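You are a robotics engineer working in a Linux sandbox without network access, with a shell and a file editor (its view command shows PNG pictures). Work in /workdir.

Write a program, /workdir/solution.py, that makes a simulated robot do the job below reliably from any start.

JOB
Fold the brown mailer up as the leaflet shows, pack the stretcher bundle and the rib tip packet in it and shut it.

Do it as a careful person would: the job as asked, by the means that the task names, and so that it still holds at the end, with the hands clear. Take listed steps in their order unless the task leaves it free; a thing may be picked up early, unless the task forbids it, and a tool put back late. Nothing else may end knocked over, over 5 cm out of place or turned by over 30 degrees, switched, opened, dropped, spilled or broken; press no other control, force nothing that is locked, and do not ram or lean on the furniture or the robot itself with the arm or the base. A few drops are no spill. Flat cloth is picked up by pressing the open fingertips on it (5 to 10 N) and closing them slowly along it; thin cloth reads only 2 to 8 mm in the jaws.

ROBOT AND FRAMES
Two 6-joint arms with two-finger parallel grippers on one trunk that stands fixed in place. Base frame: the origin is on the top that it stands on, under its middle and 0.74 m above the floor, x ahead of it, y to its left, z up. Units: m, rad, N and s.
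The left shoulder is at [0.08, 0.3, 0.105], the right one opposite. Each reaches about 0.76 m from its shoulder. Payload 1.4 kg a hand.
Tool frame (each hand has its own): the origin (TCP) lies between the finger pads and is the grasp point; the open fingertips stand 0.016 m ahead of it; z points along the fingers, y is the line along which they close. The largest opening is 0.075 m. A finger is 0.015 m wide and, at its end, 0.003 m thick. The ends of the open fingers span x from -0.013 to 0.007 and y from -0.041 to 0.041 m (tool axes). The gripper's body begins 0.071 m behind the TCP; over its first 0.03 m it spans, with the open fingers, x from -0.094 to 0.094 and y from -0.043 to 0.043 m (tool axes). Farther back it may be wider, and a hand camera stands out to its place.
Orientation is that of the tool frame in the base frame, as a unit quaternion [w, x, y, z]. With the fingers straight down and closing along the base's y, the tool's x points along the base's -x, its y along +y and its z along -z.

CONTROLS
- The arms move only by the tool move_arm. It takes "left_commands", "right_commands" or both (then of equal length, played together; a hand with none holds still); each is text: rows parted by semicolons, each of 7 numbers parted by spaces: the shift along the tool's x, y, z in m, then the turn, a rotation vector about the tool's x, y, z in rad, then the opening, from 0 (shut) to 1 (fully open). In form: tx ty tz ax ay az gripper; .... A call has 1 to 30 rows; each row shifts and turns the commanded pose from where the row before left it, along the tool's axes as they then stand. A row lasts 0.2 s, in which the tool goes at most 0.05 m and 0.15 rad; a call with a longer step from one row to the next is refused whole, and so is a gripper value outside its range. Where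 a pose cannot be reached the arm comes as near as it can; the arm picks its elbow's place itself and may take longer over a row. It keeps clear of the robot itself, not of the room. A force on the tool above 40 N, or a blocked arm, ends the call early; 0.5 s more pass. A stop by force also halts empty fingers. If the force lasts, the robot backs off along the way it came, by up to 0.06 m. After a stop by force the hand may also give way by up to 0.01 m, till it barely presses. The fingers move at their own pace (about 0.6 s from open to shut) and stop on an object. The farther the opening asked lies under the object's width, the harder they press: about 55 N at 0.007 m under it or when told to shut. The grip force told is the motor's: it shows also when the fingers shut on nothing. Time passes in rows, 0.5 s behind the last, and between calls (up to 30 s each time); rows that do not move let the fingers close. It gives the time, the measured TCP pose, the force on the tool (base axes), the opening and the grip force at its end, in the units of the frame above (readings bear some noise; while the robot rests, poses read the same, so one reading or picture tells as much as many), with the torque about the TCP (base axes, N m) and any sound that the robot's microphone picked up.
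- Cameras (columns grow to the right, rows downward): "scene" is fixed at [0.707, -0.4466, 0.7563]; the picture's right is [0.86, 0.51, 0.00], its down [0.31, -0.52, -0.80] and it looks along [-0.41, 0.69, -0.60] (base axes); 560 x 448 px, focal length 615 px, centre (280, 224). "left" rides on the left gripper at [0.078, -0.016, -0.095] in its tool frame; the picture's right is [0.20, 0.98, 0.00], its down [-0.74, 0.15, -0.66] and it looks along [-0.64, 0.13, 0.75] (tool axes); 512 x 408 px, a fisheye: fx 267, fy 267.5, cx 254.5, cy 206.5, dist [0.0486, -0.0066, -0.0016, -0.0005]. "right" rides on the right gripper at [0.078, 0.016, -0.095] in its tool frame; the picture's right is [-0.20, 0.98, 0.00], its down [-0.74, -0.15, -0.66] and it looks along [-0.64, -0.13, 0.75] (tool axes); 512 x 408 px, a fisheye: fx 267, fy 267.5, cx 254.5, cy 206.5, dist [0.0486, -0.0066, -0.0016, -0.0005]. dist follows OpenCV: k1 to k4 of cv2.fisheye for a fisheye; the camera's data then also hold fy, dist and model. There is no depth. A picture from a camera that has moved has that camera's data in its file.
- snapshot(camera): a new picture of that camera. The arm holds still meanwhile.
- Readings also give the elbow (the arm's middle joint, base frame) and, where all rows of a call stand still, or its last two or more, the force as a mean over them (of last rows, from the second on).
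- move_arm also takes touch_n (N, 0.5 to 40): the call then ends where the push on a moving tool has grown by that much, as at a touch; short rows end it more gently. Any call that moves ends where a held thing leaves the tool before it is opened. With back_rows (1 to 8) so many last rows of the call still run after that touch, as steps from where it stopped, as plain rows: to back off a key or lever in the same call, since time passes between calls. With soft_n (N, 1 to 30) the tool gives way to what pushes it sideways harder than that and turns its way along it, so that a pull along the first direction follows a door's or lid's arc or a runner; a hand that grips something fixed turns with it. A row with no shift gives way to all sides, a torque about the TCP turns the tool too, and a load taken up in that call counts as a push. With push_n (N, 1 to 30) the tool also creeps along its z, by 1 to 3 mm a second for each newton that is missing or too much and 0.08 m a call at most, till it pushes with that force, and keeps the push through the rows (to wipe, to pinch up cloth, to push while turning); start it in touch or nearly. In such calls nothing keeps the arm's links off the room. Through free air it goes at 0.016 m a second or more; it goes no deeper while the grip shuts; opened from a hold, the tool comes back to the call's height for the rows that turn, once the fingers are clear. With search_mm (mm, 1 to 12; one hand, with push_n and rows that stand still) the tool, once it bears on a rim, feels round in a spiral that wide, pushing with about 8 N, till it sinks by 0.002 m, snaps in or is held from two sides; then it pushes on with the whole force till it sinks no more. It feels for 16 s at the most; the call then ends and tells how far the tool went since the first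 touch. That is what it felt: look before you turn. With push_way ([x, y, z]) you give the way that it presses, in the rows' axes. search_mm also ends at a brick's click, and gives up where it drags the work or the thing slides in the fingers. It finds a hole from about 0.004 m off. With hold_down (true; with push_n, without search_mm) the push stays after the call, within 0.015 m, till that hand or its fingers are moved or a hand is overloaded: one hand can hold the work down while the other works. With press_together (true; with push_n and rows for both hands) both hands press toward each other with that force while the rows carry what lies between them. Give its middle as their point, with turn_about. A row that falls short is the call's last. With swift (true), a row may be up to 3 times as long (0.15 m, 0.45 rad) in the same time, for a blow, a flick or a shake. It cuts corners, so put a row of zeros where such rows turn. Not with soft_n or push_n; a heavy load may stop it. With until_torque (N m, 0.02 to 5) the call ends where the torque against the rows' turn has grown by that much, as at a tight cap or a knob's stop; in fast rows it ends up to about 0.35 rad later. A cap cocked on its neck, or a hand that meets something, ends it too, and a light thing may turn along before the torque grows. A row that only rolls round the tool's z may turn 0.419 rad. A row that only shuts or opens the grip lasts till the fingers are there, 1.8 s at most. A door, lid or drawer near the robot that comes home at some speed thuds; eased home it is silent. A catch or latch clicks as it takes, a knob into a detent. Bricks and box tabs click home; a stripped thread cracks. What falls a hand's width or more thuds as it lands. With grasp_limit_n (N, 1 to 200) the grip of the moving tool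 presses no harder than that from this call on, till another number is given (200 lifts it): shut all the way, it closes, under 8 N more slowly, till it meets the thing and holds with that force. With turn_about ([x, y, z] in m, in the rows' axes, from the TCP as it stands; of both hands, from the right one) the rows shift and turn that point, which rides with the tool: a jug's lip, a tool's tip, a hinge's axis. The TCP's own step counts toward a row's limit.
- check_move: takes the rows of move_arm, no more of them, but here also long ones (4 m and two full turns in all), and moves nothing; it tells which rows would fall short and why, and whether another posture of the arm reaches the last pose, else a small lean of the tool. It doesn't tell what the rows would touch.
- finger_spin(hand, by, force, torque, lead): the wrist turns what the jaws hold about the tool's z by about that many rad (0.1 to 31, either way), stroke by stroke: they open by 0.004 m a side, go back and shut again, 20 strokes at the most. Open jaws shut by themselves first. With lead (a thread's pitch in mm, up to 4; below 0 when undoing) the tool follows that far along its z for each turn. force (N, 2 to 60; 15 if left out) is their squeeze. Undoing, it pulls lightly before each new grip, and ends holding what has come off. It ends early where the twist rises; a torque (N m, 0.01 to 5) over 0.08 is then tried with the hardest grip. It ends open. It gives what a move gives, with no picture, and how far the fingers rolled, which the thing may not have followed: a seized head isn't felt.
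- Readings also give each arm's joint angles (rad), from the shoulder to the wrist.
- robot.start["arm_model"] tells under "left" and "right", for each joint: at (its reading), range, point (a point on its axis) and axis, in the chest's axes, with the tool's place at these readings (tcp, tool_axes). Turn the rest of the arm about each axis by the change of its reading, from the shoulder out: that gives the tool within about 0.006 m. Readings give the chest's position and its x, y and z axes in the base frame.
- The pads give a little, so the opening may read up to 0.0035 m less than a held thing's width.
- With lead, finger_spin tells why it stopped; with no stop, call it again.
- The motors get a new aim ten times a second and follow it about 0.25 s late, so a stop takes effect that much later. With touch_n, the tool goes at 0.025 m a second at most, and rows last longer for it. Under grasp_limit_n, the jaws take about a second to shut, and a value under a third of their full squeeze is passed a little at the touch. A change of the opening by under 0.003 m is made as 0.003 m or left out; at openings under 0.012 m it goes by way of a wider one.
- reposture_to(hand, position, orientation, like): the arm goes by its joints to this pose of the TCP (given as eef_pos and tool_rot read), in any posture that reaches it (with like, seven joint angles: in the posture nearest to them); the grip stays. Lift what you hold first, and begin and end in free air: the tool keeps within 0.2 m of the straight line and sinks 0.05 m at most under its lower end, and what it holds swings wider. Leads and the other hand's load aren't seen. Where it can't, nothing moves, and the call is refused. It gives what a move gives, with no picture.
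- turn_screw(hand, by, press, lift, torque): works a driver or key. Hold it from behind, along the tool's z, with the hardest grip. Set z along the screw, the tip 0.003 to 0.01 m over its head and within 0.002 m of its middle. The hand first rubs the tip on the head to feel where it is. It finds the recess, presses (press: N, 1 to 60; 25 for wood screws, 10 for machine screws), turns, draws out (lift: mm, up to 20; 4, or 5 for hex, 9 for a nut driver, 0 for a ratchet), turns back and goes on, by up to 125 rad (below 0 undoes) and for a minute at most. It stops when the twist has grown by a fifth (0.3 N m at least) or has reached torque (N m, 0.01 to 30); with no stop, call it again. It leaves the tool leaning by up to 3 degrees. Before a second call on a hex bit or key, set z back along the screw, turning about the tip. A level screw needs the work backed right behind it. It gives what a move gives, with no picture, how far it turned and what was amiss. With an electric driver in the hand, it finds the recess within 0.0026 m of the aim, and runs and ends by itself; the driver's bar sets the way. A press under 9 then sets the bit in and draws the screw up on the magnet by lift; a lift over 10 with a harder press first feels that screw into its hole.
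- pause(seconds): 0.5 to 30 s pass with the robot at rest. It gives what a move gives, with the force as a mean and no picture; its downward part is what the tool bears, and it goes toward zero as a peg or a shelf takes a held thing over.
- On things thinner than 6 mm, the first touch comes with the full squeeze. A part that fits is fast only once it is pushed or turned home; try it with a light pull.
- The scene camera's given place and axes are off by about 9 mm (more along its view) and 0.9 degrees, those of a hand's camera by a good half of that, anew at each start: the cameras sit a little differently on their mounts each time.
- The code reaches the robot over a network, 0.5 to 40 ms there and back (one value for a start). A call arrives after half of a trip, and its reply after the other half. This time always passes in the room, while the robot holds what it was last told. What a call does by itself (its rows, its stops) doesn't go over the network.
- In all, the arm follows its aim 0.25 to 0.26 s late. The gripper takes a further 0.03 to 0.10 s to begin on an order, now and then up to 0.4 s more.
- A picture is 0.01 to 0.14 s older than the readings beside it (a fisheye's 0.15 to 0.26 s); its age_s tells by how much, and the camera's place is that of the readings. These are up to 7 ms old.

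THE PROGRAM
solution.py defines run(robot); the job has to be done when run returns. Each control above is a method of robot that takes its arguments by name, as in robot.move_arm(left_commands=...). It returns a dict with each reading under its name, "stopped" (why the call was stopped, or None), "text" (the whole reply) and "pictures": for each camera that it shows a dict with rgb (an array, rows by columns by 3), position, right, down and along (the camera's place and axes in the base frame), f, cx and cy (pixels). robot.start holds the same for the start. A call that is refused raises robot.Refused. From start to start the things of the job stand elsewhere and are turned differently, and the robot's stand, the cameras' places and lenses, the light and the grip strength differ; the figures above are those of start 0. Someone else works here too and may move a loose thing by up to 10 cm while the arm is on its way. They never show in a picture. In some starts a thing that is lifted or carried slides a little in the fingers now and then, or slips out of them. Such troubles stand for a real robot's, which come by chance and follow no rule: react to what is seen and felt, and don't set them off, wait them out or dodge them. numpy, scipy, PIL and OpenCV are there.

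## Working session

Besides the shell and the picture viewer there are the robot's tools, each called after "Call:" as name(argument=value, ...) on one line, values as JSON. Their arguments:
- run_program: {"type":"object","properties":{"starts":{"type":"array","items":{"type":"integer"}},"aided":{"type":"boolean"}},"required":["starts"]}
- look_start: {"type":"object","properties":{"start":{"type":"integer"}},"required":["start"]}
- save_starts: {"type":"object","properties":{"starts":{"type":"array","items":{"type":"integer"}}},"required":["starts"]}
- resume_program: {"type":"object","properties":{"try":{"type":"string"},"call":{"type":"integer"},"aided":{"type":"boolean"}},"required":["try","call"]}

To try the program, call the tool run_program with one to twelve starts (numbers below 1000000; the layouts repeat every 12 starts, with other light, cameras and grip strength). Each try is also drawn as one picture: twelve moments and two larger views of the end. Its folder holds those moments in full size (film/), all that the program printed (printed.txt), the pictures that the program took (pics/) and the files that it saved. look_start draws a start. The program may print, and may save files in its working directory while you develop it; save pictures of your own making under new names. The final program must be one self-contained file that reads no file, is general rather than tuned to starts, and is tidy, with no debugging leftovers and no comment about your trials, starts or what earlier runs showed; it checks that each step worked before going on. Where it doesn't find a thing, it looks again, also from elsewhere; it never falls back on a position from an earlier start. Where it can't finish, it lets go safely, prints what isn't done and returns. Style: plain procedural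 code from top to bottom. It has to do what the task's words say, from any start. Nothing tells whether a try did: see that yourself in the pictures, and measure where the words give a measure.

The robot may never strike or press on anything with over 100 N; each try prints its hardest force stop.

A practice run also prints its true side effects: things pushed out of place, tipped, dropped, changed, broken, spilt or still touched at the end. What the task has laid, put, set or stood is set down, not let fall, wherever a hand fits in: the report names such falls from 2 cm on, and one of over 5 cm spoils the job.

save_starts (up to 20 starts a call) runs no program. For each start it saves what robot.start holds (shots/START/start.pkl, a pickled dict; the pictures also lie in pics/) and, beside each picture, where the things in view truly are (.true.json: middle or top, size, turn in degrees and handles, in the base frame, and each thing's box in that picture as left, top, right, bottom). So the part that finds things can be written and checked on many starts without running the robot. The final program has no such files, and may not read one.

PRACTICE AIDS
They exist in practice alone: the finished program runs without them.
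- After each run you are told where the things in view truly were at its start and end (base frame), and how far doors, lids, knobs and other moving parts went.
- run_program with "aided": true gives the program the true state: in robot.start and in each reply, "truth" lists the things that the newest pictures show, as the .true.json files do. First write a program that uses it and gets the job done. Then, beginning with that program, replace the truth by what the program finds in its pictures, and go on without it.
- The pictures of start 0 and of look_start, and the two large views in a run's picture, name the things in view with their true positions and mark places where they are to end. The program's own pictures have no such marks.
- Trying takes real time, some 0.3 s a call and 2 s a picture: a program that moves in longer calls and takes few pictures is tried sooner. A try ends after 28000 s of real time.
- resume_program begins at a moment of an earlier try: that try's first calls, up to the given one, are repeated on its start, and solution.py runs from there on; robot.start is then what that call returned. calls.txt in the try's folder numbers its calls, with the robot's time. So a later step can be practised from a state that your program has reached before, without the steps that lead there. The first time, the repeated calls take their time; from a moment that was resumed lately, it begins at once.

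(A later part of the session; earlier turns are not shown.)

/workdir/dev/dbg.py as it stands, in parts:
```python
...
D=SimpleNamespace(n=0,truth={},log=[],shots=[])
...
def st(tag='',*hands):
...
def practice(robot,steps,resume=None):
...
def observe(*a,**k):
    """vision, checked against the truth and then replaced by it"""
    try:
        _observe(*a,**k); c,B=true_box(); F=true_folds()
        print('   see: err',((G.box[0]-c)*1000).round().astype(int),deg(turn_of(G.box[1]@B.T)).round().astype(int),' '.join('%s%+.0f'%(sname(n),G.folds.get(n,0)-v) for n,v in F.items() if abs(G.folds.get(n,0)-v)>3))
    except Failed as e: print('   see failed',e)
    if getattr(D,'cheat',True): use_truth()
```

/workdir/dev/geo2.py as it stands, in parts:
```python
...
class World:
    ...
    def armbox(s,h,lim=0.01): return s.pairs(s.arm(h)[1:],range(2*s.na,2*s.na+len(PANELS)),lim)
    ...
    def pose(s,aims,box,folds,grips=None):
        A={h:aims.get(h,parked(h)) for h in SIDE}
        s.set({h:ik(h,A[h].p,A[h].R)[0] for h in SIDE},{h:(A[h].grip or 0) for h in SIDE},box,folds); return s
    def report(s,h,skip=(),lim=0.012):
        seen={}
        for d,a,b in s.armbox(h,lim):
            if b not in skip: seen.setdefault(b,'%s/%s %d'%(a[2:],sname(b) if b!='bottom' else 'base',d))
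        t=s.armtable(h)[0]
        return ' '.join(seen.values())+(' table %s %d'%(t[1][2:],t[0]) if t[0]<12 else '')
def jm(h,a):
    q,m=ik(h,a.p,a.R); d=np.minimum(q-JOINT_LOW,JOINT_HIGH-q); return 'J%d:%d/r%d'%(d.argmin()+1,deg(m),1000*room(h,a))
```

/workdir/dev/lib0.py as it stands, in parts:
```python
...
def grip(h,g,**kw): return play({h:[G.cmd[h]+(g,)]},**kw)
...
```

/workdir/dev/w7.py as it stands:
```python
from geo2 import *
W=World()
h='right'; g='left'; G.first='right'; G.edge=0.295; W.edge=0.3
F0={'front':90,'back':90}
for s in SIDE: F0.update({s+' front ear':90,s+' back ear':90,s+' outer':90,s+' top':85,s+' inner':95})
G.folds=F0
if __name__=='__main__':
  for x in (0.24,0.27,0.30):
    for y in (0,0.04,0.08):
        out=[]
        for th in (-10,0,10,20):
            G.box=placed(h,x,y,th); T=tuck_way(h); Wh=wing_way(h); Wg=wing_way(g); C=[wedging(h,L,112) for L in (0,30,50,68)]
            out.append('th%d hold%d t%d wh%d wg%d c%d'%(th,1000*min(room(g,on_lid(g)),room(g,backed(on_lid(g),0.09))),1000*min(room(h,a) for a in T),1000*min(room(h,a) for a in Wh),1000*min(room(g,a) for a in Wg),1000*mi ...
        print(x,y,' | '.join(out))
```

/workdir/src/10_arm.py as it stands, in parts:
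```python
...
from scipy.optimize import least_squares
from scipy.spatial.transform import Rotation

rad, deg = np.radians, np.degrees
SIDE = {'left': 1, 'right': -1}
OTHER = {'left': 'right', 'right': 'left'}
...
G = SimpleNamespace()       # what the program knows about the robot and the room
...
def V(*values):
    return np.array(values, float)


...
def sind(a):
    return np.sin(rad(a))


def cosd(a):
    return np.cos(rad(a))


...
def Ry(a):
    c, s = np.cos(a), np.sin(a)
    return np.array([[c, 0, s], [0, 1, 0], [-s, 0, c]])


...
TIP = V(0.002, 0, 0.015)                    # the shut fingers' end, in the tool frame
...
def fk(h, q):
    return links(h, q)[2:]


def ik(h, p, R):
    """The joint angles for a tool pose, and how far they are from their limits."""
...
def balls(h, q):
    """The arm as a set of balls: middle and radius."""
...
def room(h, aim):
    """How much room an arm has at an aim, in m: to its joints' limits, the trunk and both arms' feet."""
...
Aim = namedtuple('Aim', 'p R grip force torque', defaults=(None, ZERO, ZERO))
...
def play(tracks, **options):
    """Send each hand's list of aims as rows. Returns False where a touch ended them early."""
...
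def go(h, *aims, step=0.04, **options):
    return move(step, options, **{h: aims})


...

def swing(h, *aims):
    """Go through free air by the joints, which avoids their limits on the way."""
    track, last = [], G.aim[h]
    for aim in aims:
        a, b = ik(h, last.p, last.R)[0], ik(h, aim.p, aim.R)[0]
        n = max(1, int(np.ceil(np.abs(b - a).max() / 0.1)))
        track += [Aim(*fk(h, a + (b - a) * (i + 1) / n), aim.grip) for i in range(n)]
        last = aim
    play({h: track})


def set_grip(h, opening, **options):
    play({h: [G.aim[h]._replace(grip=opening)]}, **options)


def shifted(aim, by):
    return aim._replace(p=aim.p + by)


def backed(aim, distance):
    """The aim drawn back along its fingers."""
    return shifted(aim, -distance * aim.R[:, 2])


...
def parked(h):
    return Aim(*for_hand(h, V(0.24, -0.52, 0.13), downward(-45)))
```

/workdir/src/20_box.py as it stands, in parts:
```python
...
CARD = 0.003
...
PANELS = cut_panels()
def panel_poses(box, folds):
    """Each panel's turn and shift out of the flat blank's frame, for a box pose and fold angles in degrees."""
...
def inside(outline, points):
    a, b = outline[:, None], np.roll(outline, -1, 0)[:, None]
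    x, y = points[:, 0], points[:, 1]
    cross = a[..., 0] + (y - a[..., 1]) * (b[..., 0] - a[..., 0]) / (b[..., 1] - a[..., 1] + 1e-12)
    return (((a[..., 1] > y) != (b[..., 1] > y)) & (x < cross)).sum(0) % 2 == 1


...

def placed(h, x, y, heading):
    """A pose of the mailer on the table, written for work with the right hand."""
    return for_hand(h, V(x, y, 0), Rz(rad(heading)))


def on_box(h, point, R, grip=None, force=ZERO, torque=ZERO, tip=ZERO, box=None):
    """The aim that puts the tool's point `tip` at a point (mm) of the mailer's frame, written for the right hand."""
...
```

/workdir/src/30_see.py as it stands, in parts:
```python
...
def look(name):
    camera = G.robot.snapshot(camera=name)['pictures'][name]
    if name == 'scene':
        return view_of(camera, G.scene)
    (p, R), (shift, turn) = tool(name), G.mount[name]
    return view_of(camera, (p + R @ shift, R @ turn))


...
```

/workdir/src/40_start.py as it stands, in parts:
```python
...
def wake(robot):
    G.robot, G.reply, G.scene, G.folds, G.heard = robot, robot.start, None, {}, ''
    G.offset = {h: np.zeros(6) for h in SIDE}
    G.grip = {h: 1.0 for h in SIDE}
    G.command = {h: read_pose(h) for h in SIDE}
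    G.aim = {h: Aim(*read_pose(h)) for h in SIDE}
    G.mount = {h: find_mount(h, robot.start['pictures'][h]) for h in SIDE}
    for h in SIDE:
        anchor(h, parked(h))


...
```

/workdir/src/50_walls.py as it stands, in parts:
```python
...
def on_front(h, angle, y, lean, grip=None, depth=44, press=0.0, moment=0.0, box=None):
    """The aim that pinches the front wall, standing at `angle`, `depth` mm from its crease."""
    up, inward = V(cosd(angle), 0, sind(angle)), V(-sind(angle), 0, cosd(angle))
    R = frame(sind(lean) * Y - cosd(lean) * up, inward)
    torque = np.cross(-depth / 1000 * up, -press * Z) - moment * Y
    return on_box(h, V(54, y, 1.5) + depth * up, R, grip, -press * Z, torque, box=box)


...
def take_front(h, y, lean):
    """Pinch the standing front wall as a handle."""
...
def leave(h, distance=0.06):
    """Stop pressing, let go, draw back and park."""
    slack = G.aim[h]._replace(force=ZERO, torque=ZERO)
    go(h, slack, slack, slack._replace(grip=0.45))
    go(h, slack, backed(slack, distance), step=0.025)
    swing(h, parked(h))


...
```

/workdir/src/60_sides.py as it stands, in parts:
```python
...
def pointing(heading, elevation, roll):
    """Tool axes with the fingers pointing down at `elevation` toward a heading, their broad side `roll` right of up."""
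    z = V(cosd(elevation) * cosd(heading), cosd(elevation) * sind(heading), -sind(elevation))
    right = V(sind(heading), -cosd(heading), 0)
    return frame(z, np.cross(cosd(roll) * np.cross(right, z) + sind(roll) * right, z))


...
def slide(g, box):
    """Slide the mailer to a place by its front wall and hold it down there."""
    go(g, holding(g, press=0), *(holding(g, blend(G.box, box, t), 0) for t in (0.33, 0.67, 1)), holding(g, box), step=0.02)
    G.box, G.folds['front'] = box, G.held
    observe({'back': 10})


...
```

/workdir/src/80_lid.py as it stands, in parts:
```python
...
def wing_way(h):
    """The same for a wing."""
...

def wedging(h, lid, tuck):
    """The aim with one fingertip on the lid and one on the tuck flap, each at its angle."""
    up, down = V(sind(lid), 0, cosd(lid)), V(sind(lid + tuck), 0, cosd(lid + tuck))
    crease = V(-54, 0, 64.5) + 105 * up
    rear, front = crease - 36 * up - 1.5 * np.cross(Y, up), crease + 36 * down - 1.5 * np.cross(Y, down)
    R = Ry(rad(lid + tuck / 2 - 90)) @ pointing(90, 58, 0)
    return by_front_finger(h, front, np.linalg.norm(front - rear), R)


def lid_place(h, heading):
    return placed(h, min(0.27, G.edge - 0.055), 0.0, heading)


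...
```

Call:
resume_program(try="051_start5", call=275, aided=true)

```text
start 5: the program ran to its end; ended at 628 s after 35 calls; force stops 0; side effects: none; picture: runs/052_start5/film.png
truly, at the start (base frame, m): brown mailer middle [0.166, 0.118, 0.002], turned 87.0 degrees; stretcher bundle middle [0.071, 0.634, 0.018], turned 77.0 degrees; brown mailer inside top [0.162, 0.118, 0.003], turned 87.0 degrees; rib tip packet middle [0.034, 0.496, 0.019], turned -12.0 degrees; brown mailer right front ear middle [0.258, 0.234, 0.002], turned to -0.0 degrees (shut 90.0, open 0.0); brown mailer right inner wall middle [0.178, 0.319, 0.002], turned to 0.0 degrees (shut 90.0, open 0.0); brown mailer right wall top middle [0.176, 0.285, 0.002], turned to 0.0 degrees (shut 90.0, open 0.0); brown mailer right outer wall middle [0.174, 0.25, 0.002], turned to -0.0 degrees (shut 90.0, open 0.0); brown mailer front wall middle [0.251, 0.113, 0.002], turned to 0.0 degrees (shut 90.0, open 0.0); brown mailer right back ear middle [0.09, 0.244, 0.002], turned to 0.0 degrees (shut 90.0, open 0.0); brown mailer left inner wall middle [0.154, -0.084, 0.002], turned to 0.0 degrees (shut 90.0, open 0.0); brown mailer left front ear middle [0.243, -0.008, 0.002], turned to -0.0 degrees (shut 90.0, open 0.0); brown mailer left wall top middle [0.156, -0.049, 0.002], turned to 0.0 degrees (shut 90.0, open 0.0); brown mailer back wall middle [0.081, 0.123, 0.002], turned to -0.0 degrees (shut 90.0, open 0.0); brown mailer left outer wall middle [0.158, -0.015, 0.002], turned to -0.0 degrees (shut 90.0, open 0.0); brown mailer right lid wing middle [0.004, 0.24, 0.002], turned to 0.0 degrees (shut 90.0, open 0.0)
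truly, at the end (base frame, m): brown mailer middle [0.262, -0.01, 0.002], turned 110.0 degrees; stretcher bundle middle [0.071, 0.634, 0.018], turned 77.0 degrees; brown mailer inside top [0.258, -0.011, 0.003], turned 110.0 degrees; rib tip packet middle [0.034, 0.496, 0.019], turned -12.0 degrees; goods board middle [0.059, 0.59, 0.005], turned -15.0 degrees; brown mailer left lid wing middle [0.261, -0.106, 0.118], turned to 88.1 degrees (shut 90.0, open 0.0); brown mailer left wall top middle [0.295, -0.102, 0.065], turned to 81.5 degrees (shut 90.0, open 0.0); brown mailer left outer wall middle [0.296, -0.105, 0.033], turned to 89.6 degrees (shut 90.0, open 0.0); brown mailer right wall top middle [0.229, 0.082, 0.064], turned to 91.8 degrees (shut 90.0, open 0.0); brown mailer right outer wall middle [0.227, 0.085, 0.033], turned to 89.6 degrees (shut 90.0, open 0.0); brown mailer right inner wall middle [0.23, 0.078, 0.033], turned to 87.6 degrees (shut 90.0, open 0.0)
truly, parts that move: brown mailer right front ear turns from 90 (shut) to 0 (open) degrees: -0 at the start, -0 to -0 on the way, -0 at the end; brown mailer right inner wall turns from 90 (shut) to 0 (open) degrees: 0 at the start, 0 to 87.6 on the way, 87.6 at the end; brown mailer right wall top turns from 90 (shut) to 0 (open) degrees: 0 at the start, 0 to 92.3 on the way, 91.8 at the end; brown mailer right outer wall turns from 90 (shut) to 0 (open) degrees: -0 at the start, -0 to 89.6 on the way, 89.6 at the end; brown mailer front wall turns from 90 (shut) to 0 (open) degrees: 0 at the start, 0 to 91.2 on the way, 91.2 at the end; brown mailer right back ear turns from 90 (shut) to 0 (open) degrees: 0 at the start, 0 to 0 on the way, 0 at the end; brown mailer left inner wall turns from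 90 (shut) to 0 (open) degrees: 0 at the start, 0 to 0 on the way, 0 at the end; brown mailer left front ear turns from 90 (shut) to 0 (open) degrees: -0 at the start, -0 to -0 on the way, -0 at the end
   see: err [3 2 0] [0 0 0] 
279 front taken box 241,-21,0 th -17 |fw=90 bw=90 lt=72 | r tip [ 53 -41  38] err [1 2 5] 1deg w2.4
   see: err [2 2 0] [0 0 1] 
283 behind box 240,-6,0 th -19 |fw=91 bw=90 lt=72 | l tip [-96 124 111] err [ 0  1 -2] 1deg w40.3
284 wing box 241,-6,0 th -19 |fw=91 bw=91 l=6 lt=72 Llw=38 | l tip [-61 119 108] err [-3  3 -5] 1deg w59.8
285 wing box 241,-5,0 th -20 |fw=91 bw=90 lt=72 Llw=134 | l tip [-53  66 113] err [-8 -4 -1] 2deg w49.7
286 flat box 241,-6,0 th -20 |fw=91 bw=91 lt=72 Llw=172 | l tip [-49  52 115] err [0 4 0] 2deg w7.0
   see: err [2 1 0] [0 0 1] 
   see: err [3 1 0] [0 0 0] 
293 left box 240,-4,0 th -19 |fw=91? bw=90? lt=72? Llw=88 | r tip [ 168 -486  116] err [2 2 1] 1deg w33.6
296 front taken box 243,-4,0 th -20 |fw=91 bw=90 lt=72 Llw=88 | l tip [52 44 38] err [2 1 6] 1deg w2.4
   see: err [-3  5 -2] [1 0 0] 
300 behind box 251,-7,2 th 19 |fw=91 bw=90 lt=72 Llw=88 | r tip [ -96 -127  114] err [ 0 -3 -1] 1deg w39.5
301 wing box 253,-7,0 th 20 |fw=91 bw=91 l=7 lt=72 Llw=88 Rlw=30 | r tip [ -62 -119  112] err [-2 -4 -4] 1deg w60.2
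302 wing box 253,-7,0 th 20 |fw=91 bw=89 l=-2 lt=72 Llw=88 Rlw=133 | r tip [-56 -67 117] err [-9  2  0] 3deg w50.0
303 flat box 252,-7,0 th 20 |fw=91 bw=91 lt=72 Llw=88 Rlw=172 | r tip [-49 -53 117] err [ 1 -6  1] 1deg w6.6
   see: err [2 0 1] [-1  0  0] Rlw+4
   see: err [2 2 0] [0 0 0] 
310 left box 251,-7,0 th 20 |fw=91? bw=89? lt=72? Llw=88? Rlw=88 | l tip [165 497 113] err [-2 -1 -2] 1deg w33.6
310 == wings done box 251,-7,0 th 20 |fw=91? bw=89? lt=72? Llw=88? Rlw=88
```

```bash
cd /workdir
ls runs/052_start5/pics | tail -3; cd dev; cat > w11.py <<'E'
from w7 import *
F=dict(F0); F.update({'left wing':88,'right wing':88})
for x in (0.24,0.27):
  for y in (-0.04,0,0.04):
    for th in (-10,0,10,20):
        G.box=placed(h,x,y,th); 
        print(x,y,th,[jm(h,wedging(h,L,t)) for L,t in ((0,80),(0,112),(20,112),(45,112),(67,112))])
E
python3 w11.py
```

```text
361_scene.png
365_scene.json
365_scene.png
0.24 -0.04 -10 ['J5:40/r-27', 'J4:48/r16', 'J4:44/r64', 'J4:35/r103', 'J4:24/r108']
0.24 -0.04 0 ['J3:39/r-4', 'J3:46/r21', 'J4:43/r60', 'J4:30/r124', 'J4:14/r62']
0.24 -0.04 10 ['J3:34/r-20', 'J3:43/r0', 'J4:41/r61', 'J4:23/r101', 'J4:4/r18']
0.24 -0.04 20 ['J3:31/r-46', 'J3:41/r-15', 'J4:37/r66', 'J4:16/r70', 'J4:-5/r-22']
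0.24 0 -10 ['J5:40/r-22', 'J4:50/r13', 'J4:45/r93', 'J4:38/r128', 'J4:28/r126']
0.24 0 0 ['J3:45/r-19', 'J3:52/r23', 'J4:45/r94', 'J4:32/r141', 'J4:17/r75']
0.24 0 10 ['J3:39/r5', 'J3:48/r38', 'J4:43/r93', 'J4:25/r111', 'J4:5/r23']
0.24 0 20 ['J3:35/r-7', 'J3:46/r21', 'J4:40/r97', 'J4:17/r78', 'J4:-6/r-26']
0.24 0.04 -10 ['J5:40/r-27', 'J4:50/r7', 'J4:46/r80', 'J4:39/r156', 'J4:31/r138']
0.24 0.04 0 ['J5:48/r-18', 'J4:55/r17', 'J4:46/r90', 'J4:33/r146', 'J4:18/r82']
0.24 0.04 10 ['J3:45/r-5', 'J3:55/r35', 'J4:45/r101', 'J4:26/r115', 'J4:5/r23']
0.24 0.04 20 ['J3:40/r20', 'J3:51/r46', 'J4:42/r110', 'J4:18/r80', 'J4:-9/r-40']
0.27 -0.04 -10 ['J5:45/r8', 'J3:51/r52', 'J4:45/r79', 'J4:33/r129', 'J4:20/r87']
0.27 -0.04 0 ['J3:38/r12', 'J3:47/r27', 'J4:43/r77', 'J4:27/r119', 'J4:9/r39']
0.27 -0.04 10 ['J3:34/r-16', 'J3:44/r9', 'J4:40/r80', 'J4:20/r87', 'J4:-1/r-7']
0.27 -0.04 20 ['J3:31/r-37', 'J3:43/r0', 'J4:36/r88', 'J4:12/r54', 'J4:-11/r-51']
0.27 0 -10 ['J5:44/r5', 'J4:53/r42', 'J4:46/r113', 'J4:36/r151', 'J4:23/r103']
0.27 0 0 ['J3:45/r15', 'J3:53/r58', 'J4:45/r110', 'J4:29/r128', 'J4:11/r48']
0.27 0 10 ['J3:39/r22', 'J3:49/r46', 'J4:43/r111', 'J4:21/r95', 'J4:-1/r-6']
0.27 0 20 ['J3:35/r0', 'J3:47/r33', 'J4:39/r116', 'J4:13/r60', 'J4:-14/r-63']
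0.27 0.04 -10 ['J5:44/r2', 'J4:53/r34', 'J4:46/r106', 'J4:36/r161', 'J4:26/r113']
0.27 0.04 0 ['J3:52/r10', 'J4:58/r47', 'J4:46/r115', 'J4:30/r131', 'J4:12/r53']
0.27 0.04 10 ['J3:45/r28', 'J3:56/r64', 'J4:44/r127', 'J4:22/r97', 'J4:-3/r-13']
0.27 0.04 20 ['J3:41/r38', 'J3:53/r69', 'J4:41/r139', 'J4:13/r59', 'J4:-27/r-118']
```

View /workdir/runs/052_start5/film.png

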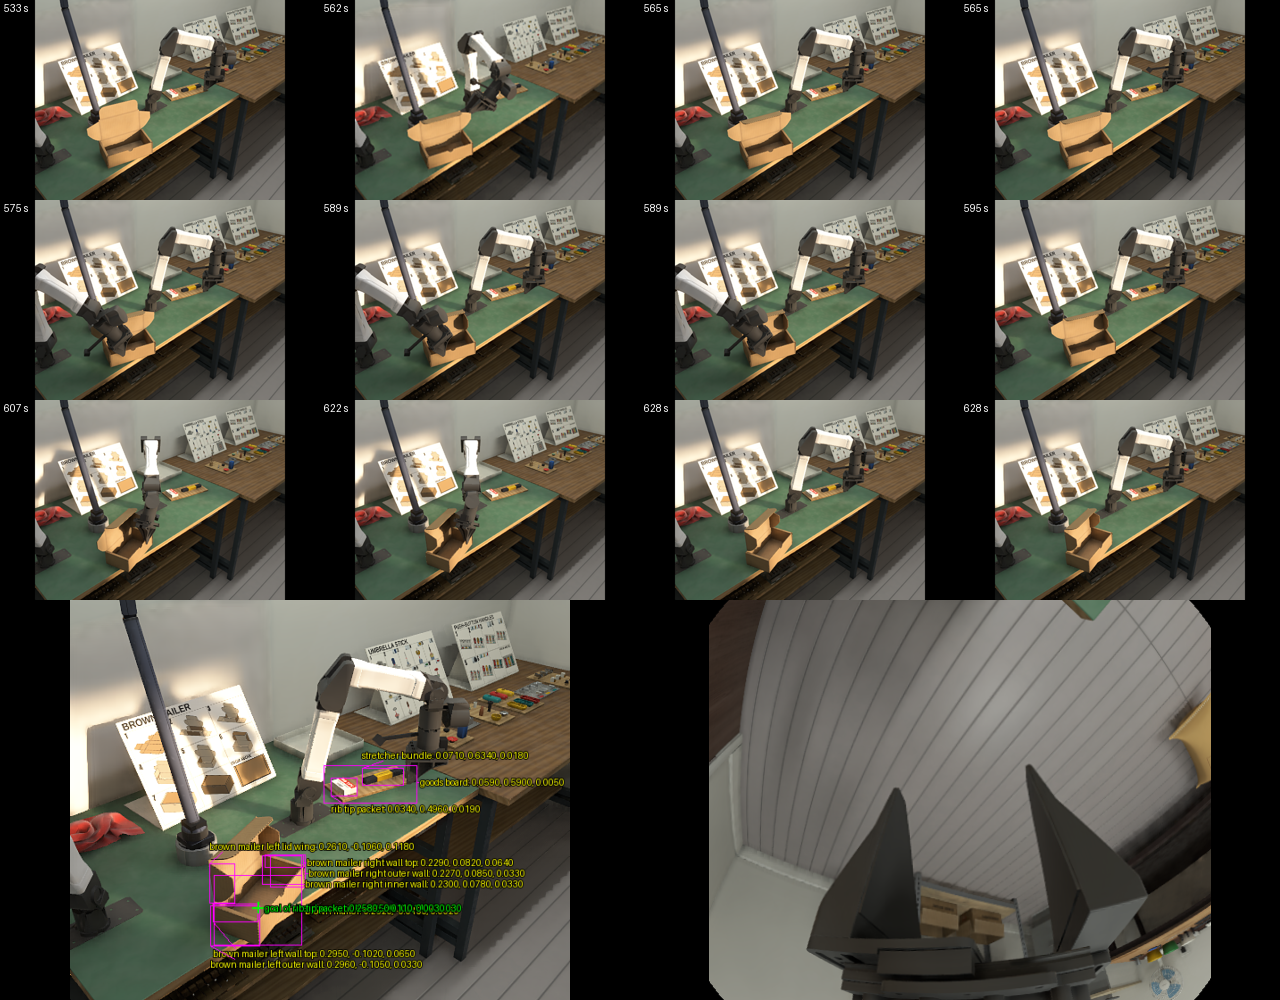

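```bash
cd /workdir && python3 - <<'E'
p='src/80_lid.py'; s=open(p).read()
a=s.index('def wedging'); b=s.index('def lid_place')
s=s[:a]+'''def lid_points(lid, tuck, reach=36):
    """A point on the lid's outside and one on the tuck flap's, `reach` mm from the crease between them."""
    up, down = V(sind(lid), 0, cosd(lid)), V(sind(lid + tuck), 0, cosd(lid + tuck))
    crease = V(-54, -20, 64.5) + 105 * up
    return crease - reach * up - 1.5 * np.cross(Y, up), crease + reach * down - 1.5 * np.cross(Y, down)


def on_lid_back(h, lid, opening, tilt, push=0.0):
    """The aim with the rear fingertip on the lid's outside, the fingers tilted toward the back."""
    R = Ry(rad(tilt)) @ pointing(90, 58, 0)
    return on_box(h, lid_points(lid, 0)[0], R, opening / 75, -push * Z, tip=TIP - np.sign(R[0, 1]) * opening / 2000 * Y)


def wedging(h, lid, tuck, push=0.0):
    """The aim with one fingertip on the lid and one on the tuck flap, each at its angle."""
    rear, front = lid_points(lid, tuck)
    return on_lid_back(h, lid, np.linalg.norm(front - rear), lid + tuck / 2 - 90, push)


'''+s[b:]
open(p,'w').write(s)
E
cat > dev/x1.py <<'E'
def place():
    g='left'
    take_front(g,-50,35); slide(g,lid_place('right',6)); leave(g); observe({'front':10})
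def close():
    h='right'
    first=shifted(on_lid_back(h,0,56,-36),G.box[1]@V(-0.004,0,0))
    swing(h,shifted(first,0.06*Z))
    go(h,shifted(first,0.02*Z),step=0.02); st('above',h); look('scene'); look(h)
    go(h,first,step=0.01); st('on',h)
    for L,t,p in ((5,100,3),(15,112,3),(30,120,3),(45,122,3),(56,122,3),(66,122,3)):
        go(h,wedging(h,L,t,p),step=0.008); st('wedge %d %d'%(L,t),h)
    look('scene'); look(h)
    go(h,on_lid_back(h,67,50,20,5),on_lid_back(h,68,70,0,5),step=0.01); st('away',h)
    go(h,on_lid_back(h,80,72,0,7),step=0.006); st('down',h)
    go(h,on_lid_back(h,90,72,0,8),step=0.006); st('down',h)
    go(h,on_lid_back(h,90,72,0,18),step=0.006); st('press',h)
    look('scene')
    go(h,on_lid_back(h,90,72,0,0),shifted(on_lid_back(h,90,72,0,0),0.06*Z),step=0.01); st('off',h)
    swing(h,parked(h)); look('scene')
def run(robot): practice(robot,[place,close],'052_start5/s310')
D.quiet=['right','left']
E
dev/mk dev/x1.py; cd dev; cat > w11.py <<'E'
from w7 import *
F=dict(F0); F.update({'left wing':88,'right wing':88})
G.box=placed(h,0.24,0,6)
A=[(shifted(on_lid_back(h,0,56,-36),0.06*Z),0,72),(on_lid_back(h,0,56,-36),0,85)]+[(wedging(h,L,t),L,t) for L,t in ((5,100),(15,112),(30,120),(45,122),(66,122))]+[(on_lid_back(h,67,50,20),67,105),(on_lid_back(h,68,70,0),68,105),(on_lid_back(h,90,72,0),90,90)]
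for a,L,t in A:
    print(L,t,round(a.grip*75),jm(h,a),W.pose({h:a},G.box,dict(F,lid=L,tuck=t)).report(h))
E
python3 w11.py
```

```text
0 72 56 J4:42/r26 
0 85 56 J3:47/r26 f0-/lt -11 f0+/l -2
5 100 49 J3:47/r28 f0+/l -2 f0-/lt -2
15 112 43 J4:46/r62 f0+/l -2 f0-/lt -2
30 120 39 J4:34/r124 f0+/l -2 f0-/lt -2
45 122 38 J4:23/r100 f0+/l -1 f0-/lt -1
66 122 38 J4:4/r19 f0+/l -1 f0-/lt -1
67 105 50 J4:21/r95 f0+/l -2 f0-/lt 6 f0-/fw 8
68 105 70 J4:39/r161 f0+/l -3
90 90 72 J4:44/r167 f0+/l -3
```

Call:
resume_program(try="052_start5", call=310, aided=true)

```text
start 5: the program ran to its end; ended at 686 s after 31 calls; force stops 0; side effects: none; picture: runs/053_start5/film.png
truly, at the start (base frame, m): brown mailer middle [0.166, 0.118, 0.002], turned 87.0 degrees; stretcher bundle middle [0.071, 0.634, 0.018], turned 77.0 degrees; brown mailer inside top [0.162, 0.118, 0.003], turned 87.0 degrees; rib tip packet middle [0.034, 0.496, 0.019], turned -12.0 degrees; brown mailer right front ear middle [0.258, 0.234, 0.002], turned to -0.0 degrees (shut 90.0, open 0.0); brown mailer right inner wall middle [0.178, 0.319, 0.002], turned to 0.0 degrees (shut 90.0, open 0.0); brown mailer right wall top middle [0.176, 0.285, 0.002], turned to 0.0 degrees (shut 90.0, open 0.0); brown mailer right outer wall middle [0.174, 0.25, 0.002], turned to -0.0 degrees (shut 90.0, open 0.0); brown mailer front wall middle [0.251, 0.113, 0.002], turned to 0.0 degrees (shut 90.0, open 0.0); brown mailer right back ear middle [0.09, 0.244, 0.002], turned to 0.0 degrees (shut 90.0, open 0.0); brown mailer left inner wall middle [0.154, -0.084, 0.002], turned to 0.0 degrees (shut 90.0, open 0.0); brown mailer left front ear middle [0.243, -0.008, 0.002], turned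 to -0.0 degrees (shut 90.0, open 0.0); brown mailer left wall top middle [0.156, -0.049, 0.002], turned to 0.0 degrees (shut 90.0, open 0.0); brown mailer back wall middle [0.081, 0.123, 0.002], turned to -0.0 degrees (shut 90.0, open 0.0); brown mailer left outer wall middle [0.158, -0.015, 0.002], turned to -0.0 degrees (shut 90.0, open 0.0); brown mailer right lid wing middle [0.004, 0.24, 0.002], turned to 0.0 degrees (shut 90.0, open 0.0)
truly, at the end (base frame, m): brown mailer middle [0.196, 0.025, 0.002], turned 79.0 degrees; stretcher bundle middle [0.071, 0.634, 0.018], turned 77.0 degrees; rib tip packet middle [0.034, 0.496, 0.019], turned -12.0 degrees; goods board middle [0.059, 0.59, 0.005], turned -15.0 degrees; brown mailer right wall top middle [0.215, 0.121, 0.064], turned to 91.4 degrees (shut 90.0, open 0.0); brown mailer right lid wing middle [0.185, 0.12, 0.117], turned to 87.6 degrees (shut 90.0, open 0.0); brown mailer right outer wall middle [0.215, 0.124, 0.033], turned to 89.6 degrees (shut 90.0, open 0.0); brown mailer right inner wall middle [0.214, 0.117, 0.033], turned to 87.9 degrees (shut 90.0, open 0.0)
truly, parts that move: brown mailer right front ear turns from 90 (shut) to 0 (open) degrees: -0 at the start, -0 to 89.5 on the way, 89.5 at the end; brown mailer right inner wall turns from 90 (shut) to 0 (open) degrees: 0 at the start, 0 to 87.9 on the way, 87.9 at the end; brown mailer right wall top turns from 90 (shut) to 0 (open) degrees: 0 at the start, 0 to 92.2 on the way, 91.4 at the end; brown mailer right outer wall turns from 90 (shut) to 0 (open) degrees: -0 at the start, -0 to 89.6 on the way, 89.6 at the end; brown mailer front wall turns from 90 (shut) to 0 (open) degrees: 0 at the start, 0 to 91.2 on the way,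 91 at the end; brown mailer right back ear turns from 90 (shut) to 0 (open) degrees: 0 at the start, 0 to 0 on the way, 0 at the end; brown mailer left inner wall turns from 90 (shut) to 0 (open) degrees: 0 at the start, 0 to 98.2 on the way, 98.2 at the end; brown mailer left front ear turns from 90 (shut) to 0 (open) degrees: -0 at the start, -0 to 89.5 on the way, 89.5 at the end
313 front taken box 252,-6,0 th 19 |fw=91 bw=90 lt=72 Llw=88 Rlw=88 | l tip [52 41 34] err [ 1 -2  1] 0deg w2.4
   see: err [-3  3  0] [0 0 1] 
   see: err [3 2 0] [0 0 1] 
319 == place done box 241,0,0 th 6 |fw=91? bw=90? lt=72? Llw=88 Rlw=88
321 above box 195,28,0 th -8 |fw=91 bw=90 l=3 lt=107 Llw=88 Rlw=88 | r tip [ 17 -49 178] err [-1  1  7] 1deg w55.6
324 on box 195,28,0 th -8 |fw=91 bw=90 l=5 lt=124 Llw=88 Rlw=88 | r tip [ 20 -47 160] err [2 2 9] 2deg w55.3
325 wedge 5 100 box 195,28,0 th -8 |fw=91 bw=90 l=5 lt=126 Llw=88 Rlw=88 | r tip [ 24 -49 149] err [-1 -1  2] 1deg w48.3
326 wedge 15 112 box 195,27,0 th -8 |fw=91 bw=90 l=2 lt=121 Llw=88 Rlw=88 | r tip [ 35 -53 130] err [-2 -8 -9] 1deg w42.3
327 wedge 30 120 box 194,28,0 th -8 |fw=91 bw=90 lt=82 Llw=88 Rlw=88 | r tip [ 50 -50 115] err [ -4  -9 -10] 2deg w38.1
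328 wedge 45 122 box 194,28,0 th -8 |fw=91 bw=90 lt=82 Llw=88 Rlw=88 | r tip [ 66 -43 100] err [-1 -5 -9] 2deg w38.1
329 wedge 56 122 box 194,28,0 th -8 |fw=91 bw=90 lt=82 Llw=88 Rlw=88 | r tip [ 75 -41  88] err [ 1 -4 -8] 2deg w38.1
330 wedge 66 122 box 194,28,0 th -8 |fw=91 bw=90 lt=82 Llw=88 Rlw=88 | r tip [ 81 -37  74] err [ 3 -2 -8] 3deg w38.1
333 away box 194,28,0 th -8 |fw=91 bw=90 lt=82 Llw=88 Rlw=88 | r tip [ 94 -42  75] err [ -4 -12 -16] 5deg w70.3
334 down box 194,28,0 th -8 |fw=91 bw=90 lt=82 Llw=88 Rlw=88 | r tip [ 95 -44  63] err [ -8 -15 -15] 5deg w70.3
335 down box 194,28,0 th -8 |fw=91 bw=90 lt=82 Llw=88 Rlw=88 | r tip [ 94 -46  48] err [-10 -17 -18] 6deg w70.3
336 press box 186,28,0 th -11 |fw=91 bw=90 lt=82 Llw=88 Rlw=88 | r tip [ 95 -63  24] err [-18 -39 -42] 13deg w70.3
338 off box 185,28,0 th -11 |fw=91 bw=90 lt=82 Llw=88 Rlw=88 | r tip [116 -24 118] err [ 1 -3 -8] 1deg w70.3
341 == close done box 185,28,0 th -11 |fw=91? bw=90? lt=82? Llw=88 Rlw=88?
```

```bash
cd /workdir && grep -n "swing(" src/*.py | grep -v "def swing" | wc -l && python3 - <<'E'
p='src/10_arm.py'; s=open(p).read()
a=s.index('def swing'); b=s.index('def set_grip')
s=s[:a]+'''FINGER_BALLS = np.array([(1, 1, 11, 6), (-3, 2, 0, 10), (-10, 4, -17, 16), (-8, 9, -40, 16), (-36, 9, -42, 18),
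                         (-8, 11, -62, 16), (-42, 11, -62, 16), (-76, 11, -60, 19)]) / 1000
BODY_BALLS = np.array([(x, y, -86, 23) for x in (-76, -43, -10) for y in (-24, 24)] + [(84, 16, -105, 21), (84, -16, -105, 21),
                      (55, 0, -108, 16), (25, 0, -112, 14), (-44, 0, -125, 34), (-44, 0, -165, 36)]) / 1000


def clearance(h, q, opening, obstacles):
    """How far an arm is from the table and from some balls."""
    fingers = FINGER_BALLS + opening * V(0, 0.0375, 0, 0)
    hand, (p, R) = np.vstack([fingers, fingers * [1, -1, 1, 1], BODY_BALLS]), fk(h, q)
    arm = np.vstack([balls(h, q)[:6], np.column_stack([p + hand[:, :3] @ R.T, hand[:, 3]])])
    gaps = cdist(arm[:, :3], obstacles[:, :3]) - arm[:, 3:] - obstacles[:, 3]
    return min(gaps.min(), (arm[:, 2] - arm[:, 3] + (arm[:, 0] - arm[:, 3] > G.edge)).min())


def route(h, aim):
    """Joint angles on a way to an aim that stays clear of the mailer, the goods and the other arm."""
    start, end, other = (ik(g, a.p, a.R)[0] for g, a in ((h, G.aim[h]), (h, aim), (OTHER[h], G.aim[OTHER[h]])))
    obstacles = np.vstack([things_in_the_way(), balls(OTHER[h], other)])
    opening = G.grip[h] if aim.grip is None else aim.grip

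    def free(q):
        return min(clearance(h, q, opening, obstacles), room(h, Aim(*fk(h, q))))

    ends, random, best = (free(start), free(end)), np.random.default_rng(0), (-9, None)
    for spread in np.linspace(0, 0.7, 300):
        via = start + (end - start) * random.uniform(0.2, 0.8) + spread * random.normal(size=6) * V(0.5, 0.7, 0.7, 1, 0.6, 0.6)
        way = [q for a, b in ((start, via), (via, end)) for q in np.linspace(a, b, 2 + int(np.abs(b - a).max() / 0.1))[1:]]
        worst = 9
        for k in random.permutation(len(way)):
            needed = min(0.025, *(gap + 0.04 * np.abs(way[k] - q).max() for gap, q in zip(ends, (start, end))))
            worst = min(worst, free(way[k]) - needed)
            if worst < best[0]:
                break
        best = max(best, (worst, way), key=lambda found: found[0])
        if best[0] > -0.003:
            break
    return best[1]


def swing(h, aim):
    """Go through free air by the joints, which avoids their limits on the way."""
    play({h: [Aim(*fk(h, q), aim.grip) for q in route(h, aim)]})


'''+s[b:]
s=s.replace("from scipy.spatial.transform","from scipy.spatial.distance import cdist\nfrom scipy.spatial.transform")
open(p,'w').write(s)
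p='src/20_box.py'; s=open(p).read()
a=s.index('def placed')
s=s[:a]+'''def things_in_the_way():
    """Balls that cover the mailer and the goods that still lie on their board."""
    found = [np.zeros((1, 4))]
    if G.box:
        for name, (p, R) in panel_poses(G.box, G.folds).items():
            outline = PANELS[name].outline
            x, y = (np.linspace(a + 0.003, b - 0.003, 2 + int((b - a) / 0.015)) for a, b in zip(outline.min(0), outline.max(0)))
            grid = np.stack(np.meshgrid(x, y, CARD / 2), -1).reshape(-1, 3)
            grid = grid[inside(outline, grid)]
            found.append(np.column_stack([p + grid @ R.T, np.full(len(grid), 0.005)]))
    return np.vstack(found)


'''+s[a:]
open(p,'w').write(s)
p='src/40_start.py'; s=open(p).read()
s=s.replace("G.robot, G.reply, G.scene, G.folds, G.heard = robot, robot.start, None, {}, ''","G.robot, G.reply, G.heard = robot, robot.start, ''\n    G.scene, G.edge, G.box, G.folds = None, 0.5, None, {}")
open(p,'w').write(s)
E
cd dev; cat > w11.py <<'E'
from w7 import *
import time
F=dict(F0); F.update({'left wing':88,'right wing':88,'tuck':72}); G.folds=F
G.box=placed(h,0.24,0,6); G.grip={k:1 for k in SIDE}
for tgt in (shifted(on_lid_back(h,0,56,-36),0.06*Z),backed(on_front(h,90,-50,35,0.5),0.07),shifted(wing_way(h)[0],V(0,-0.045,0))):
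  for a,b in ((parked(h),tgt),(tgt,parked(h))):
    G.aim={h:a,g:parked(g)}
    t=time.time(); way=route(h,b); t=time.time()-t
    print(len(way),round(t,2),[ (W.pose({h:Aim(*fk(h,q),tgt.grip)},G.box,F).armbox(h,0.05) or [(50,)])[0][0] for q in way])
print(len(things_in_the_way()))
E
python3 w11.py
```

```text
18
23 1.21 [50, 50, 50, 50, 50, 50, 50, 50, 50, 50, 50, 50, 50, 50, 50, 50, 50, 50, 50, 50, 33, 25, 18]
23 1.73 [0, 36, 50, 50, 50, 50, 50, 50, 50, 50, 50, 50, 50, 50, 50, 50, 50, 50, 50, 50, 50, 50, 50]
15 0.03 [50, 50, 50, 50, 50, 50, 50, 50, 50, 50, 50, 50, 49, 0, 13]
15 0.03 [25, 45, 50, 50, 50, 50, 50, 50, 50, 50, 50, 50, 50, 50, 50]
11 0.02 [50, 50, 50, 50, 50, 50, 50, 50, 50, 50, 50]
11 0.02 [50, 50, 50, 50, 50, 50, 50, 50, 50, 50, 50]
872
```

```bash
cd /workdir/dev; cat >> w11.py <<'E'
O=things_in_the_way()
for tgt in (shifted(on_lid_back(h,0,56,-36),0.06*Z),backed(on_front(h,90,-50,35,0.5),0.07)):
    G.aim={h:parked(h),g:parked(g)}
    way=route(h,tgt); print([(int(1000*clearance(h,q,tgt.grip,O)),int(1000*room(h,Aim(*fk(h,q))))) for q in way[-8:]])
    print([W.pose({h:Aim(*fk(h,q),tgt.grip)},G.box,F).armbox(h,0.05)[:2] for q in way[-3:]])
E
python3 w11.py | tail -4
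```

```text
[(101, 98), (90, 91), (83, 85), (78, 73), (56, 61), (31, 49), (23, 38), (16, 26)]
[[(33, 'R.f0+', 'tuck')], [(25, 'R.f0+', 'tuck'), (44, 'R.f0+', 'lid')], [(18, 'R.f0+', 'tuck'), (20, 'R.f0+', 'lid')]]
[(163, 104), (156, 111), (140, 117), (108, 124), (77, 131), (46, 138), (22, 139), (4, 135)]
[[(49, 'R.f0+', 'right outer'), (49, 'R.f0+', 'right top')], [(0, 'R.f1+', 'right wing'), (26, 'R.f0+', 'right top')], [(13, 'R.f2+', 'tuck'), (14, 'R.f1+', 'tuck')]]
```

```bash
cd /workdir && sed -i "s/practice(robot,\[place,close\],'052_start5\/s310')/practice(robot,[close],'053_start5\/s319')/" dev/x1.py && dev/mk dev/x1.py
```

```text
(no output)
```

Call:
resume_program(try="053_start5", call=319, aided=true)

```text
start 5: the program ran to its end; ended at 690 s after 23 calls; force stops 0; side effects: spares box on the floor; picture: runs/054_start5/film.png
truly, at the start (base frame, m): brown mailer middle [0.166, 0.118, 0.002], turned 87.0 degrees; stretcher bundle middle [0.071, 0.634, 0.018], turned 77.0 degrees; brown mailer inside top [0.162, 0.118, 0.003], turned 87.0 degrees; rib tip packet middle [0.034, 0.496, 0.019], turned -12.0 degrees; brown mailer right front ear middle [0.258, 0.234, 0.002], turned to -0.0 degrees (shut 90.0, open 0.0); brown mailer right inner wall middle [0.178, 0.319, 0.002], turned to 0.0 degrees (shut 90.0, open 0.0); brown mailer right wall top middle [0.176, 0.285, 0.002], turned to 0.0 degrees (shut 90.0, open 0.0); brown mailer right outer wall middle [0.174, 0.25, 0.002], turned to -0.0 degrees (shut 90.0, open 0.0); brown mailer front wall middle [0.251, 0.113, 0.002], turned to 0.0 degrees (shut 90.0, open 0.0); brown mailer right back ear middle [0.09, 0.244, 0.002], turned to 0.0 degrees (shut 90.0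, open 0.0); brown mailer left inner wall middle [0.154, -0.084, 0.002], turned to 0.0 degrees (shut 90.0, open 0.0); brown mailer left front ear middle [0.243, -0.008, 0.002], turned to -0.0 degrees (shut 90.0, open 0.0); brown mailer left wall top middle [0.156, -0.049, 0.002], turned to 0.0 degrees (shut 90.0, open 0.0); brown mailer back wall middle [0.081, 0.123, 0.002], turned to -0.0 degrees (shut 90.0, open 0.0); brown mailer left outer wall middle [0.158, -0.015, 0.002], turned to -0.0 degrees (shut 90.0, open 0.0); brown mailer right lid wing middle [0.004, 0.24, 0.002], turned to 0.0 degrees (shut 90.0, open 0.0)
truly, at the end (base frame, m): brown mailer middle [0.37, -0.388, -0.638], turned 3.0 degrees; stretcher bundle middle [0.071, 0.634, 0.018], turned 77.0 degrees; brown mailer inside top [0.371, -0.384, -0.638], turned 3.0 degrees; rib tip packet middle [0.034, 0.496, 0.019], turned -12.0 degrees; goods board middle [0.059, 0.59, 0.005], turned -15.0 degrees
truly, parts that move: brown mailer right front ear turns from 90 (shut) to 0 (open) degrees: -0 at the start, -0 to 89.5 on the way, 89.5 at the end; brown mailer right inner wall turns from 90 (shut) to 0 (open) degrees: 0 at the start, 0 to 87.7 on the way, 87.7 at the end; brown mailer right wall top turns from 90 (shut) to 0 (open) degrees: 0 at the start, 0 to 91.8 on the way, 91.6 at the end; brown mailer right outer wall turns from 90 (shut) to 0 (open) degrees: -0 at the start, -0 to 89.6 on the way, 89.6 at the end; brown mailer front wall turns from 90 (shut) to 0 (open) degrees: 0 at the start, 0 to 91.2 on the way, 90.6 at the end; brown mailer right back ear turns from 90 (shut) to 0 (open) degrees: 0 at the start, 0 to 0 on the way, 0 at the end; brown mailer left inner wall turns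 from 90 (shut) to 0 (open) degrees: 0 at the start, 0 to 97.9 on the way, 97.9 at the end; brown mailer left front ear turns from 90 (shut) to 0 (open) degrees: -0 at the start, -0 to -0 on the way, -0 at the end
322 above box 241,0,0 th 6 |fw=91 bw=90 lt=72 Llw=88 Rlw=88 | r tip [-36 -20 170] err [1 0 0] 0deg w55.6
325 on box 240,0,0 th 6 |fw=91 bw=90 lt=91 Llw=88 Rlw=88 | r tip [-34 -18 155] err [2 2 5] 1deg w55.6
326 wedge 5 100 box 240,0,0 th 6 |fw=91 bw=90 l=3 lt=106 Llw=88 Rlw=88 | r tip [-31 -21 147] err [-2 -1 -1] 1deg w48.6
327 wedge 15 112 box 244,0,0 th 6 |fw=91 bw=91 l=7 lt=122 Llw=88 Rlw=88 | r tip [-22 -21 136] err [-2 -1 -2] 0deg w42.7
328 wedge 30 120 box 247,0,0 th 6 |fw=91 bw=91 l=14 lt=134 Llw=88 Rlw=88 | r tip [-15 -21 125] err [-7 -2  0] 1deg w38.1
329 wedge 45 122 box 250,1,0 th 6 |fw=91 bw=91 l=20 lt=141 Llw=88 Rlw=88 | r tip [ -9 -22 113] err [-12  -2   4] 2deg w37.8
330 wedge 56 122 box 250,1,0 th 6 |fw=91 bw=91 l=33 lt=141 Llw=88 Rlw=88 | r tip [ -1 -22 102] err [-10  -2   6] 2deg w37.8
331 wedge 66 122 box 250,1,0 th 6 |fw=91 bw=91 l=44 lt=141 Llw=88 Rlw=88 | r tip [  6 -22  91] err [-9 -2  8] 2deg w38.1
334 away box 256,1,0 th 7 |fw=91 bw=91 l=20 lt=91 Llw=88 Rlw=88 | r tip [ -2 -22  93] err [-29  -2   1] 9deg w70.3
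335 down box 256,1,0 th 7 |fw=91 bw=91 l=22 lt=100 Llw=88 Rlw=88 | r tip [ -4 -24  84] err [-36  -4   6] 9deg w70.3
336 down box 256,1,0 th 7 |fw=91 bw=91 l=23 lt=109 Llw=88 Rlw=88 | r tip [ -4 -24  80] err [-37  -4  14] 10deg w70.7
337 press box 256,1,0 th 7 |fw=91 bw=91 l=23 lt=109 Llw=88 Rlw=88 | r tip [ -7 -25  75] err [-41  -5   9] 10deg w70.7
339 off box 295,6,3 th 7 pitch -2 roll 0 |fw=91 bw=91 l=14 lt=80 Llw=88 Rlw=88 | r tip [ -2 -19 120] err [-4  1 -4] 1deg w69.6
  ! 340 heard thud
342 == close done box 359,-385,0 th -87 |fw=91? bw=91? l=14? lt=80? Llw=88? Rlw=88?
```

```bash
cd /workdir
python3 - <<'E'
p='src/80_lid.py'; s=open(p).read()
a=s.index('def lid_points'); b=s.index('def lid_place')
s=s[:a]+'''def on_lid_back(h, lid, opening, tilt, push=0.0, reach=64, el=45):
    """The aim with the rear fingertip on the lid's outside, `reach` mm from its hinge, the fingers tilted forward."""
    R = Ry(rad(tilt)) @ pointing(90, el, 0)
    point = V(-54, -15, 64.5) + Ry(rad(lid)) @ V(-1.5, 0, reach)
    return on_box(h, point, R, opening / 75, -push * Z, tip=TIP - np.sign(R[0, 1]) * opening / 2000 * Y)


'''+s[b:]
open(p,'w').write(s)
E
cd dev; cat > w11.py <<'E'
from w7 import *
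F=dict(F0); F.update({'left wing':88,'right wing':88})
for el in (30,40,50):
 for x,y in ((0.24,0),(0.24,0.04),(0.27,0),(0.24,-0.04)):
  out=[]
  for th in (-20,-10,0,10,20):
    G.box=placed(h,x,y,th)
    A=[on_lid_back(h,0,50,-25,0,115,el),on_lid_back(h,0,45,-25,0,80,el),on_lid_back(h,0,7,-4,0,64,el),on_lid_back(h,68,7,64,0,64,el),on_lid_back(h,90,70,0,0,64,el)]
    out.append('th%d '%th+','.join('%d'%(1000*room(h,a)) for a in A))
  print(el,x,y,' | '.join(out))
G.box=placed(h,0.24,0,0)
for el in (30,40,50):
  for L,t,a in ((0,172,on_lid_back(h,0,7,-4,0,64,el)),(68,172,on_lid_back(h,68,7,64,0,64,el)),(72,130,on_lid_back(h,72,36,35,0,64,el)),(74,105,on_lid_back(h,74,48,20,0,64,el)),(90,90,on_lid_back(h,90,70,0,0,64,el))):
    print(el,L,jm(h,a),W.pose({h:a},G.box,dict(F,lid=L,tuck=t)).report(h))
E
python3 w11.py
```

```text
30 0.24 0 th-20 -6,-6,-6,74,25 | th-10 -21,-21,-11,56,51 | th0 -25,-26,-5,46,82 | th10 -17,-18,13,3,119 | th20 4,2,46,-93,132
30 0.24 0.04 th-20 30,28,31,89,52 | th-10 16,15,23,74,74 | th0 9,8,26,50,102 | th10 13,11,39,49,136 | th20 29,27,65,-74,142
30 0.27 0 th-20 2,2,6,78,50 | th-10 -8,-8,5,52,77 | th0 -7,-8,16,48,110 | th10 5,3,39,-39,146 | th20 31,29,76,-132,128
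30 0.24 -0.04 th-20 -45,-45,-43,47,4 | th-10 -57,-58,-44,46,33 | th0 -57,-58,-31,54,68 | th10 -42,-44,-5,-42,109 | th20 -10,-13,37,-105,124
40 0.24 0 th-20 26,27,25,73,55 | th-10 7,7,18,62,77 | th0 -2,-3,21,40,104 | th10 -2,-4,33,-57,135 | th20 9,6,56,-129,169
40 0.24 0.04 th-20 26,23,63,89,82 | th-10 46,45,54,66,102 | th0 33,33,54,64,127 | th10 30,29,62,-33,156 | th20 38,36,81,-135,186
40 0.27 0 th-20 33,33,37,68,78 | th-10 18,17,34,63,102 | th0 12,11,41,-1,131 | th10 16,14,57,-96,163 | th20 32,30,83,-175,174
40 0.24 -0.04 th-20 -12,-12,-11,59,31 | th-10 -30,-30,-15,67,57 | th0 -37,-38,-8,-8,86 | th10 -32,-34,9,-75,120 | th20 -14,-17,38,-127,155
50 0.24 0 th-20 31,29,62,76,89 | th-10 42,42,54,61,108 | th0 27,26,52,-32,130 | th10 19,18,58,-104,154 | th20 21,19,72,-169,181
50 0.24 0.04 th-20 23,21,64,81,118 | th-10 40,38,81,77,135 | th0 61,59,87,-8,155 | th10 55,54,90,-106,179 | th20 54,52,100,-223,193
50 0.27 0 th-20 63,61,74,77,111 | th-10 51,51,68,22,131 | th0 39,38,70,-69,155 | th10 35,33,79,-147,180 | th20 41,38,96,-242,166
50 0.24 -0.04 th-20 25,25,25,76,63 | th-10 4,3,19,15,84 | th0 -9,-10,20,-53,108 | th10 -14,-16,29,-106,134 | th20 -8,-10,47,-152,161
30 0 J3:33/r-5 f0-/lt -2 f0+/l 0 f1-/Rlw 1
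30 68 J5:10/r46 f0-/lt -2 f0+/l 0 f1-/Rlw 0 plate/fw 3 plate/Rwt 3 plate/Rfe 6 plate/Row 6 plate/Riw 7
30 72 J5:24/r105 f0+/l -3 f0-/lt 0 f1-/fw 7 plate/Rlw 9
30 74 J5:31/r119 f0+/l -4 f0-/fw -1 f0-/lt 2
30 90 J3:38/r82 f0+/l -5
40 0 J3:43/r21 f0-/lt -2 f0+/l 0
40 68 J4:9/r40 f0-/lt -2 f0+/l 0
40 72 J5:30/r131 f0+/l -2 f0-/lt 0 f0-/fw 9
40 74 J5:38/r139 f0+/l -3 f0-/fw -1 f0-/lt 2
40 90 J3:47/r104 f0+/l -4
50 0 J4:49/r52 f0-/lt -2 f0+/l 0
50 68 J4:-7/r-32 f0-/lt -2 f0+/l 0
50 72 J4:26/r114 f0+/l -2 f0-/fw 0 f0-/lt 0
50 74 J4:39/r149 f0+/l -3 f0-/fw -1 f0-/lt 2
50 90 J3:56/r130 f0+/l -4
```

```bash
cd /workdir && sed -i 's/reach=64, el=45):/reach=64):/; s/pointing(90, el, 0)/pointing(90, 47, 0)/' src/80_lid.py && cat > dev/x1.py <<'E'
def place():
    g='left'
    take_front(g,-50,35); slide(g,lid_place('right',-13)); leave(g); observe({'front':10})
def pinch():
    h='right'
    first=shifted(on_lid_back(h,0,58,-30,0,80),G.box[1]@V(-0.004,0,0))
    swing(h,shifted(first,0.04*Z))
    go(h,first,step=0.015); st('on',h)
    for w,tilt,p in ((50,-30,6),(38,-25,6),(24,-15,5),(0,-4,4)):
        go(h,on_lid_back(h,0,w,tilt,p)._replace() if w else on_lid_back(h,0,7,tilt,p)._replace(grip=0),step=0.008); st('wedge %d'%w,h)
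def close():
    h='right'
    for part in ((10,20,30),(40,50),(60,68)):
        go(h,*(on_lid_back(h,L,7,L-4,7)._replace(grip=0) for L in part),step=0.01); st('lid %d'%part[-1],h)
    look('scene'); look(h)
    for L,w,tilt in ((69,22,50),(70,36,35),(71,50,15),(72,70,0)):
        go(h,on_lid_back(h,L,w,tilt,7),step=0.02); st('open %d'%w,h)
    go(h,on_lid_back(h,80,72,0,8),step=0.006); st('down',h)
    go(h,on_lid_back(h,90,72,0,9),step=0.006); st('down',h)
    go(h,on_lid_back(h,90,72,0,18),step=0.006); st('press',h)
    look('scene')
    go(h,on_lid_back(h,90,72,0,0),on_lid_back(h,70,72,0,0),step=0.01); st('off',h)
    look('scene')
def run(robot): practice(robot,[place,pinch,close],'052_start5/s310')
D.quiet=['right','left']
E
dev/mk dev/x1.py
```

```text
(no output)
```

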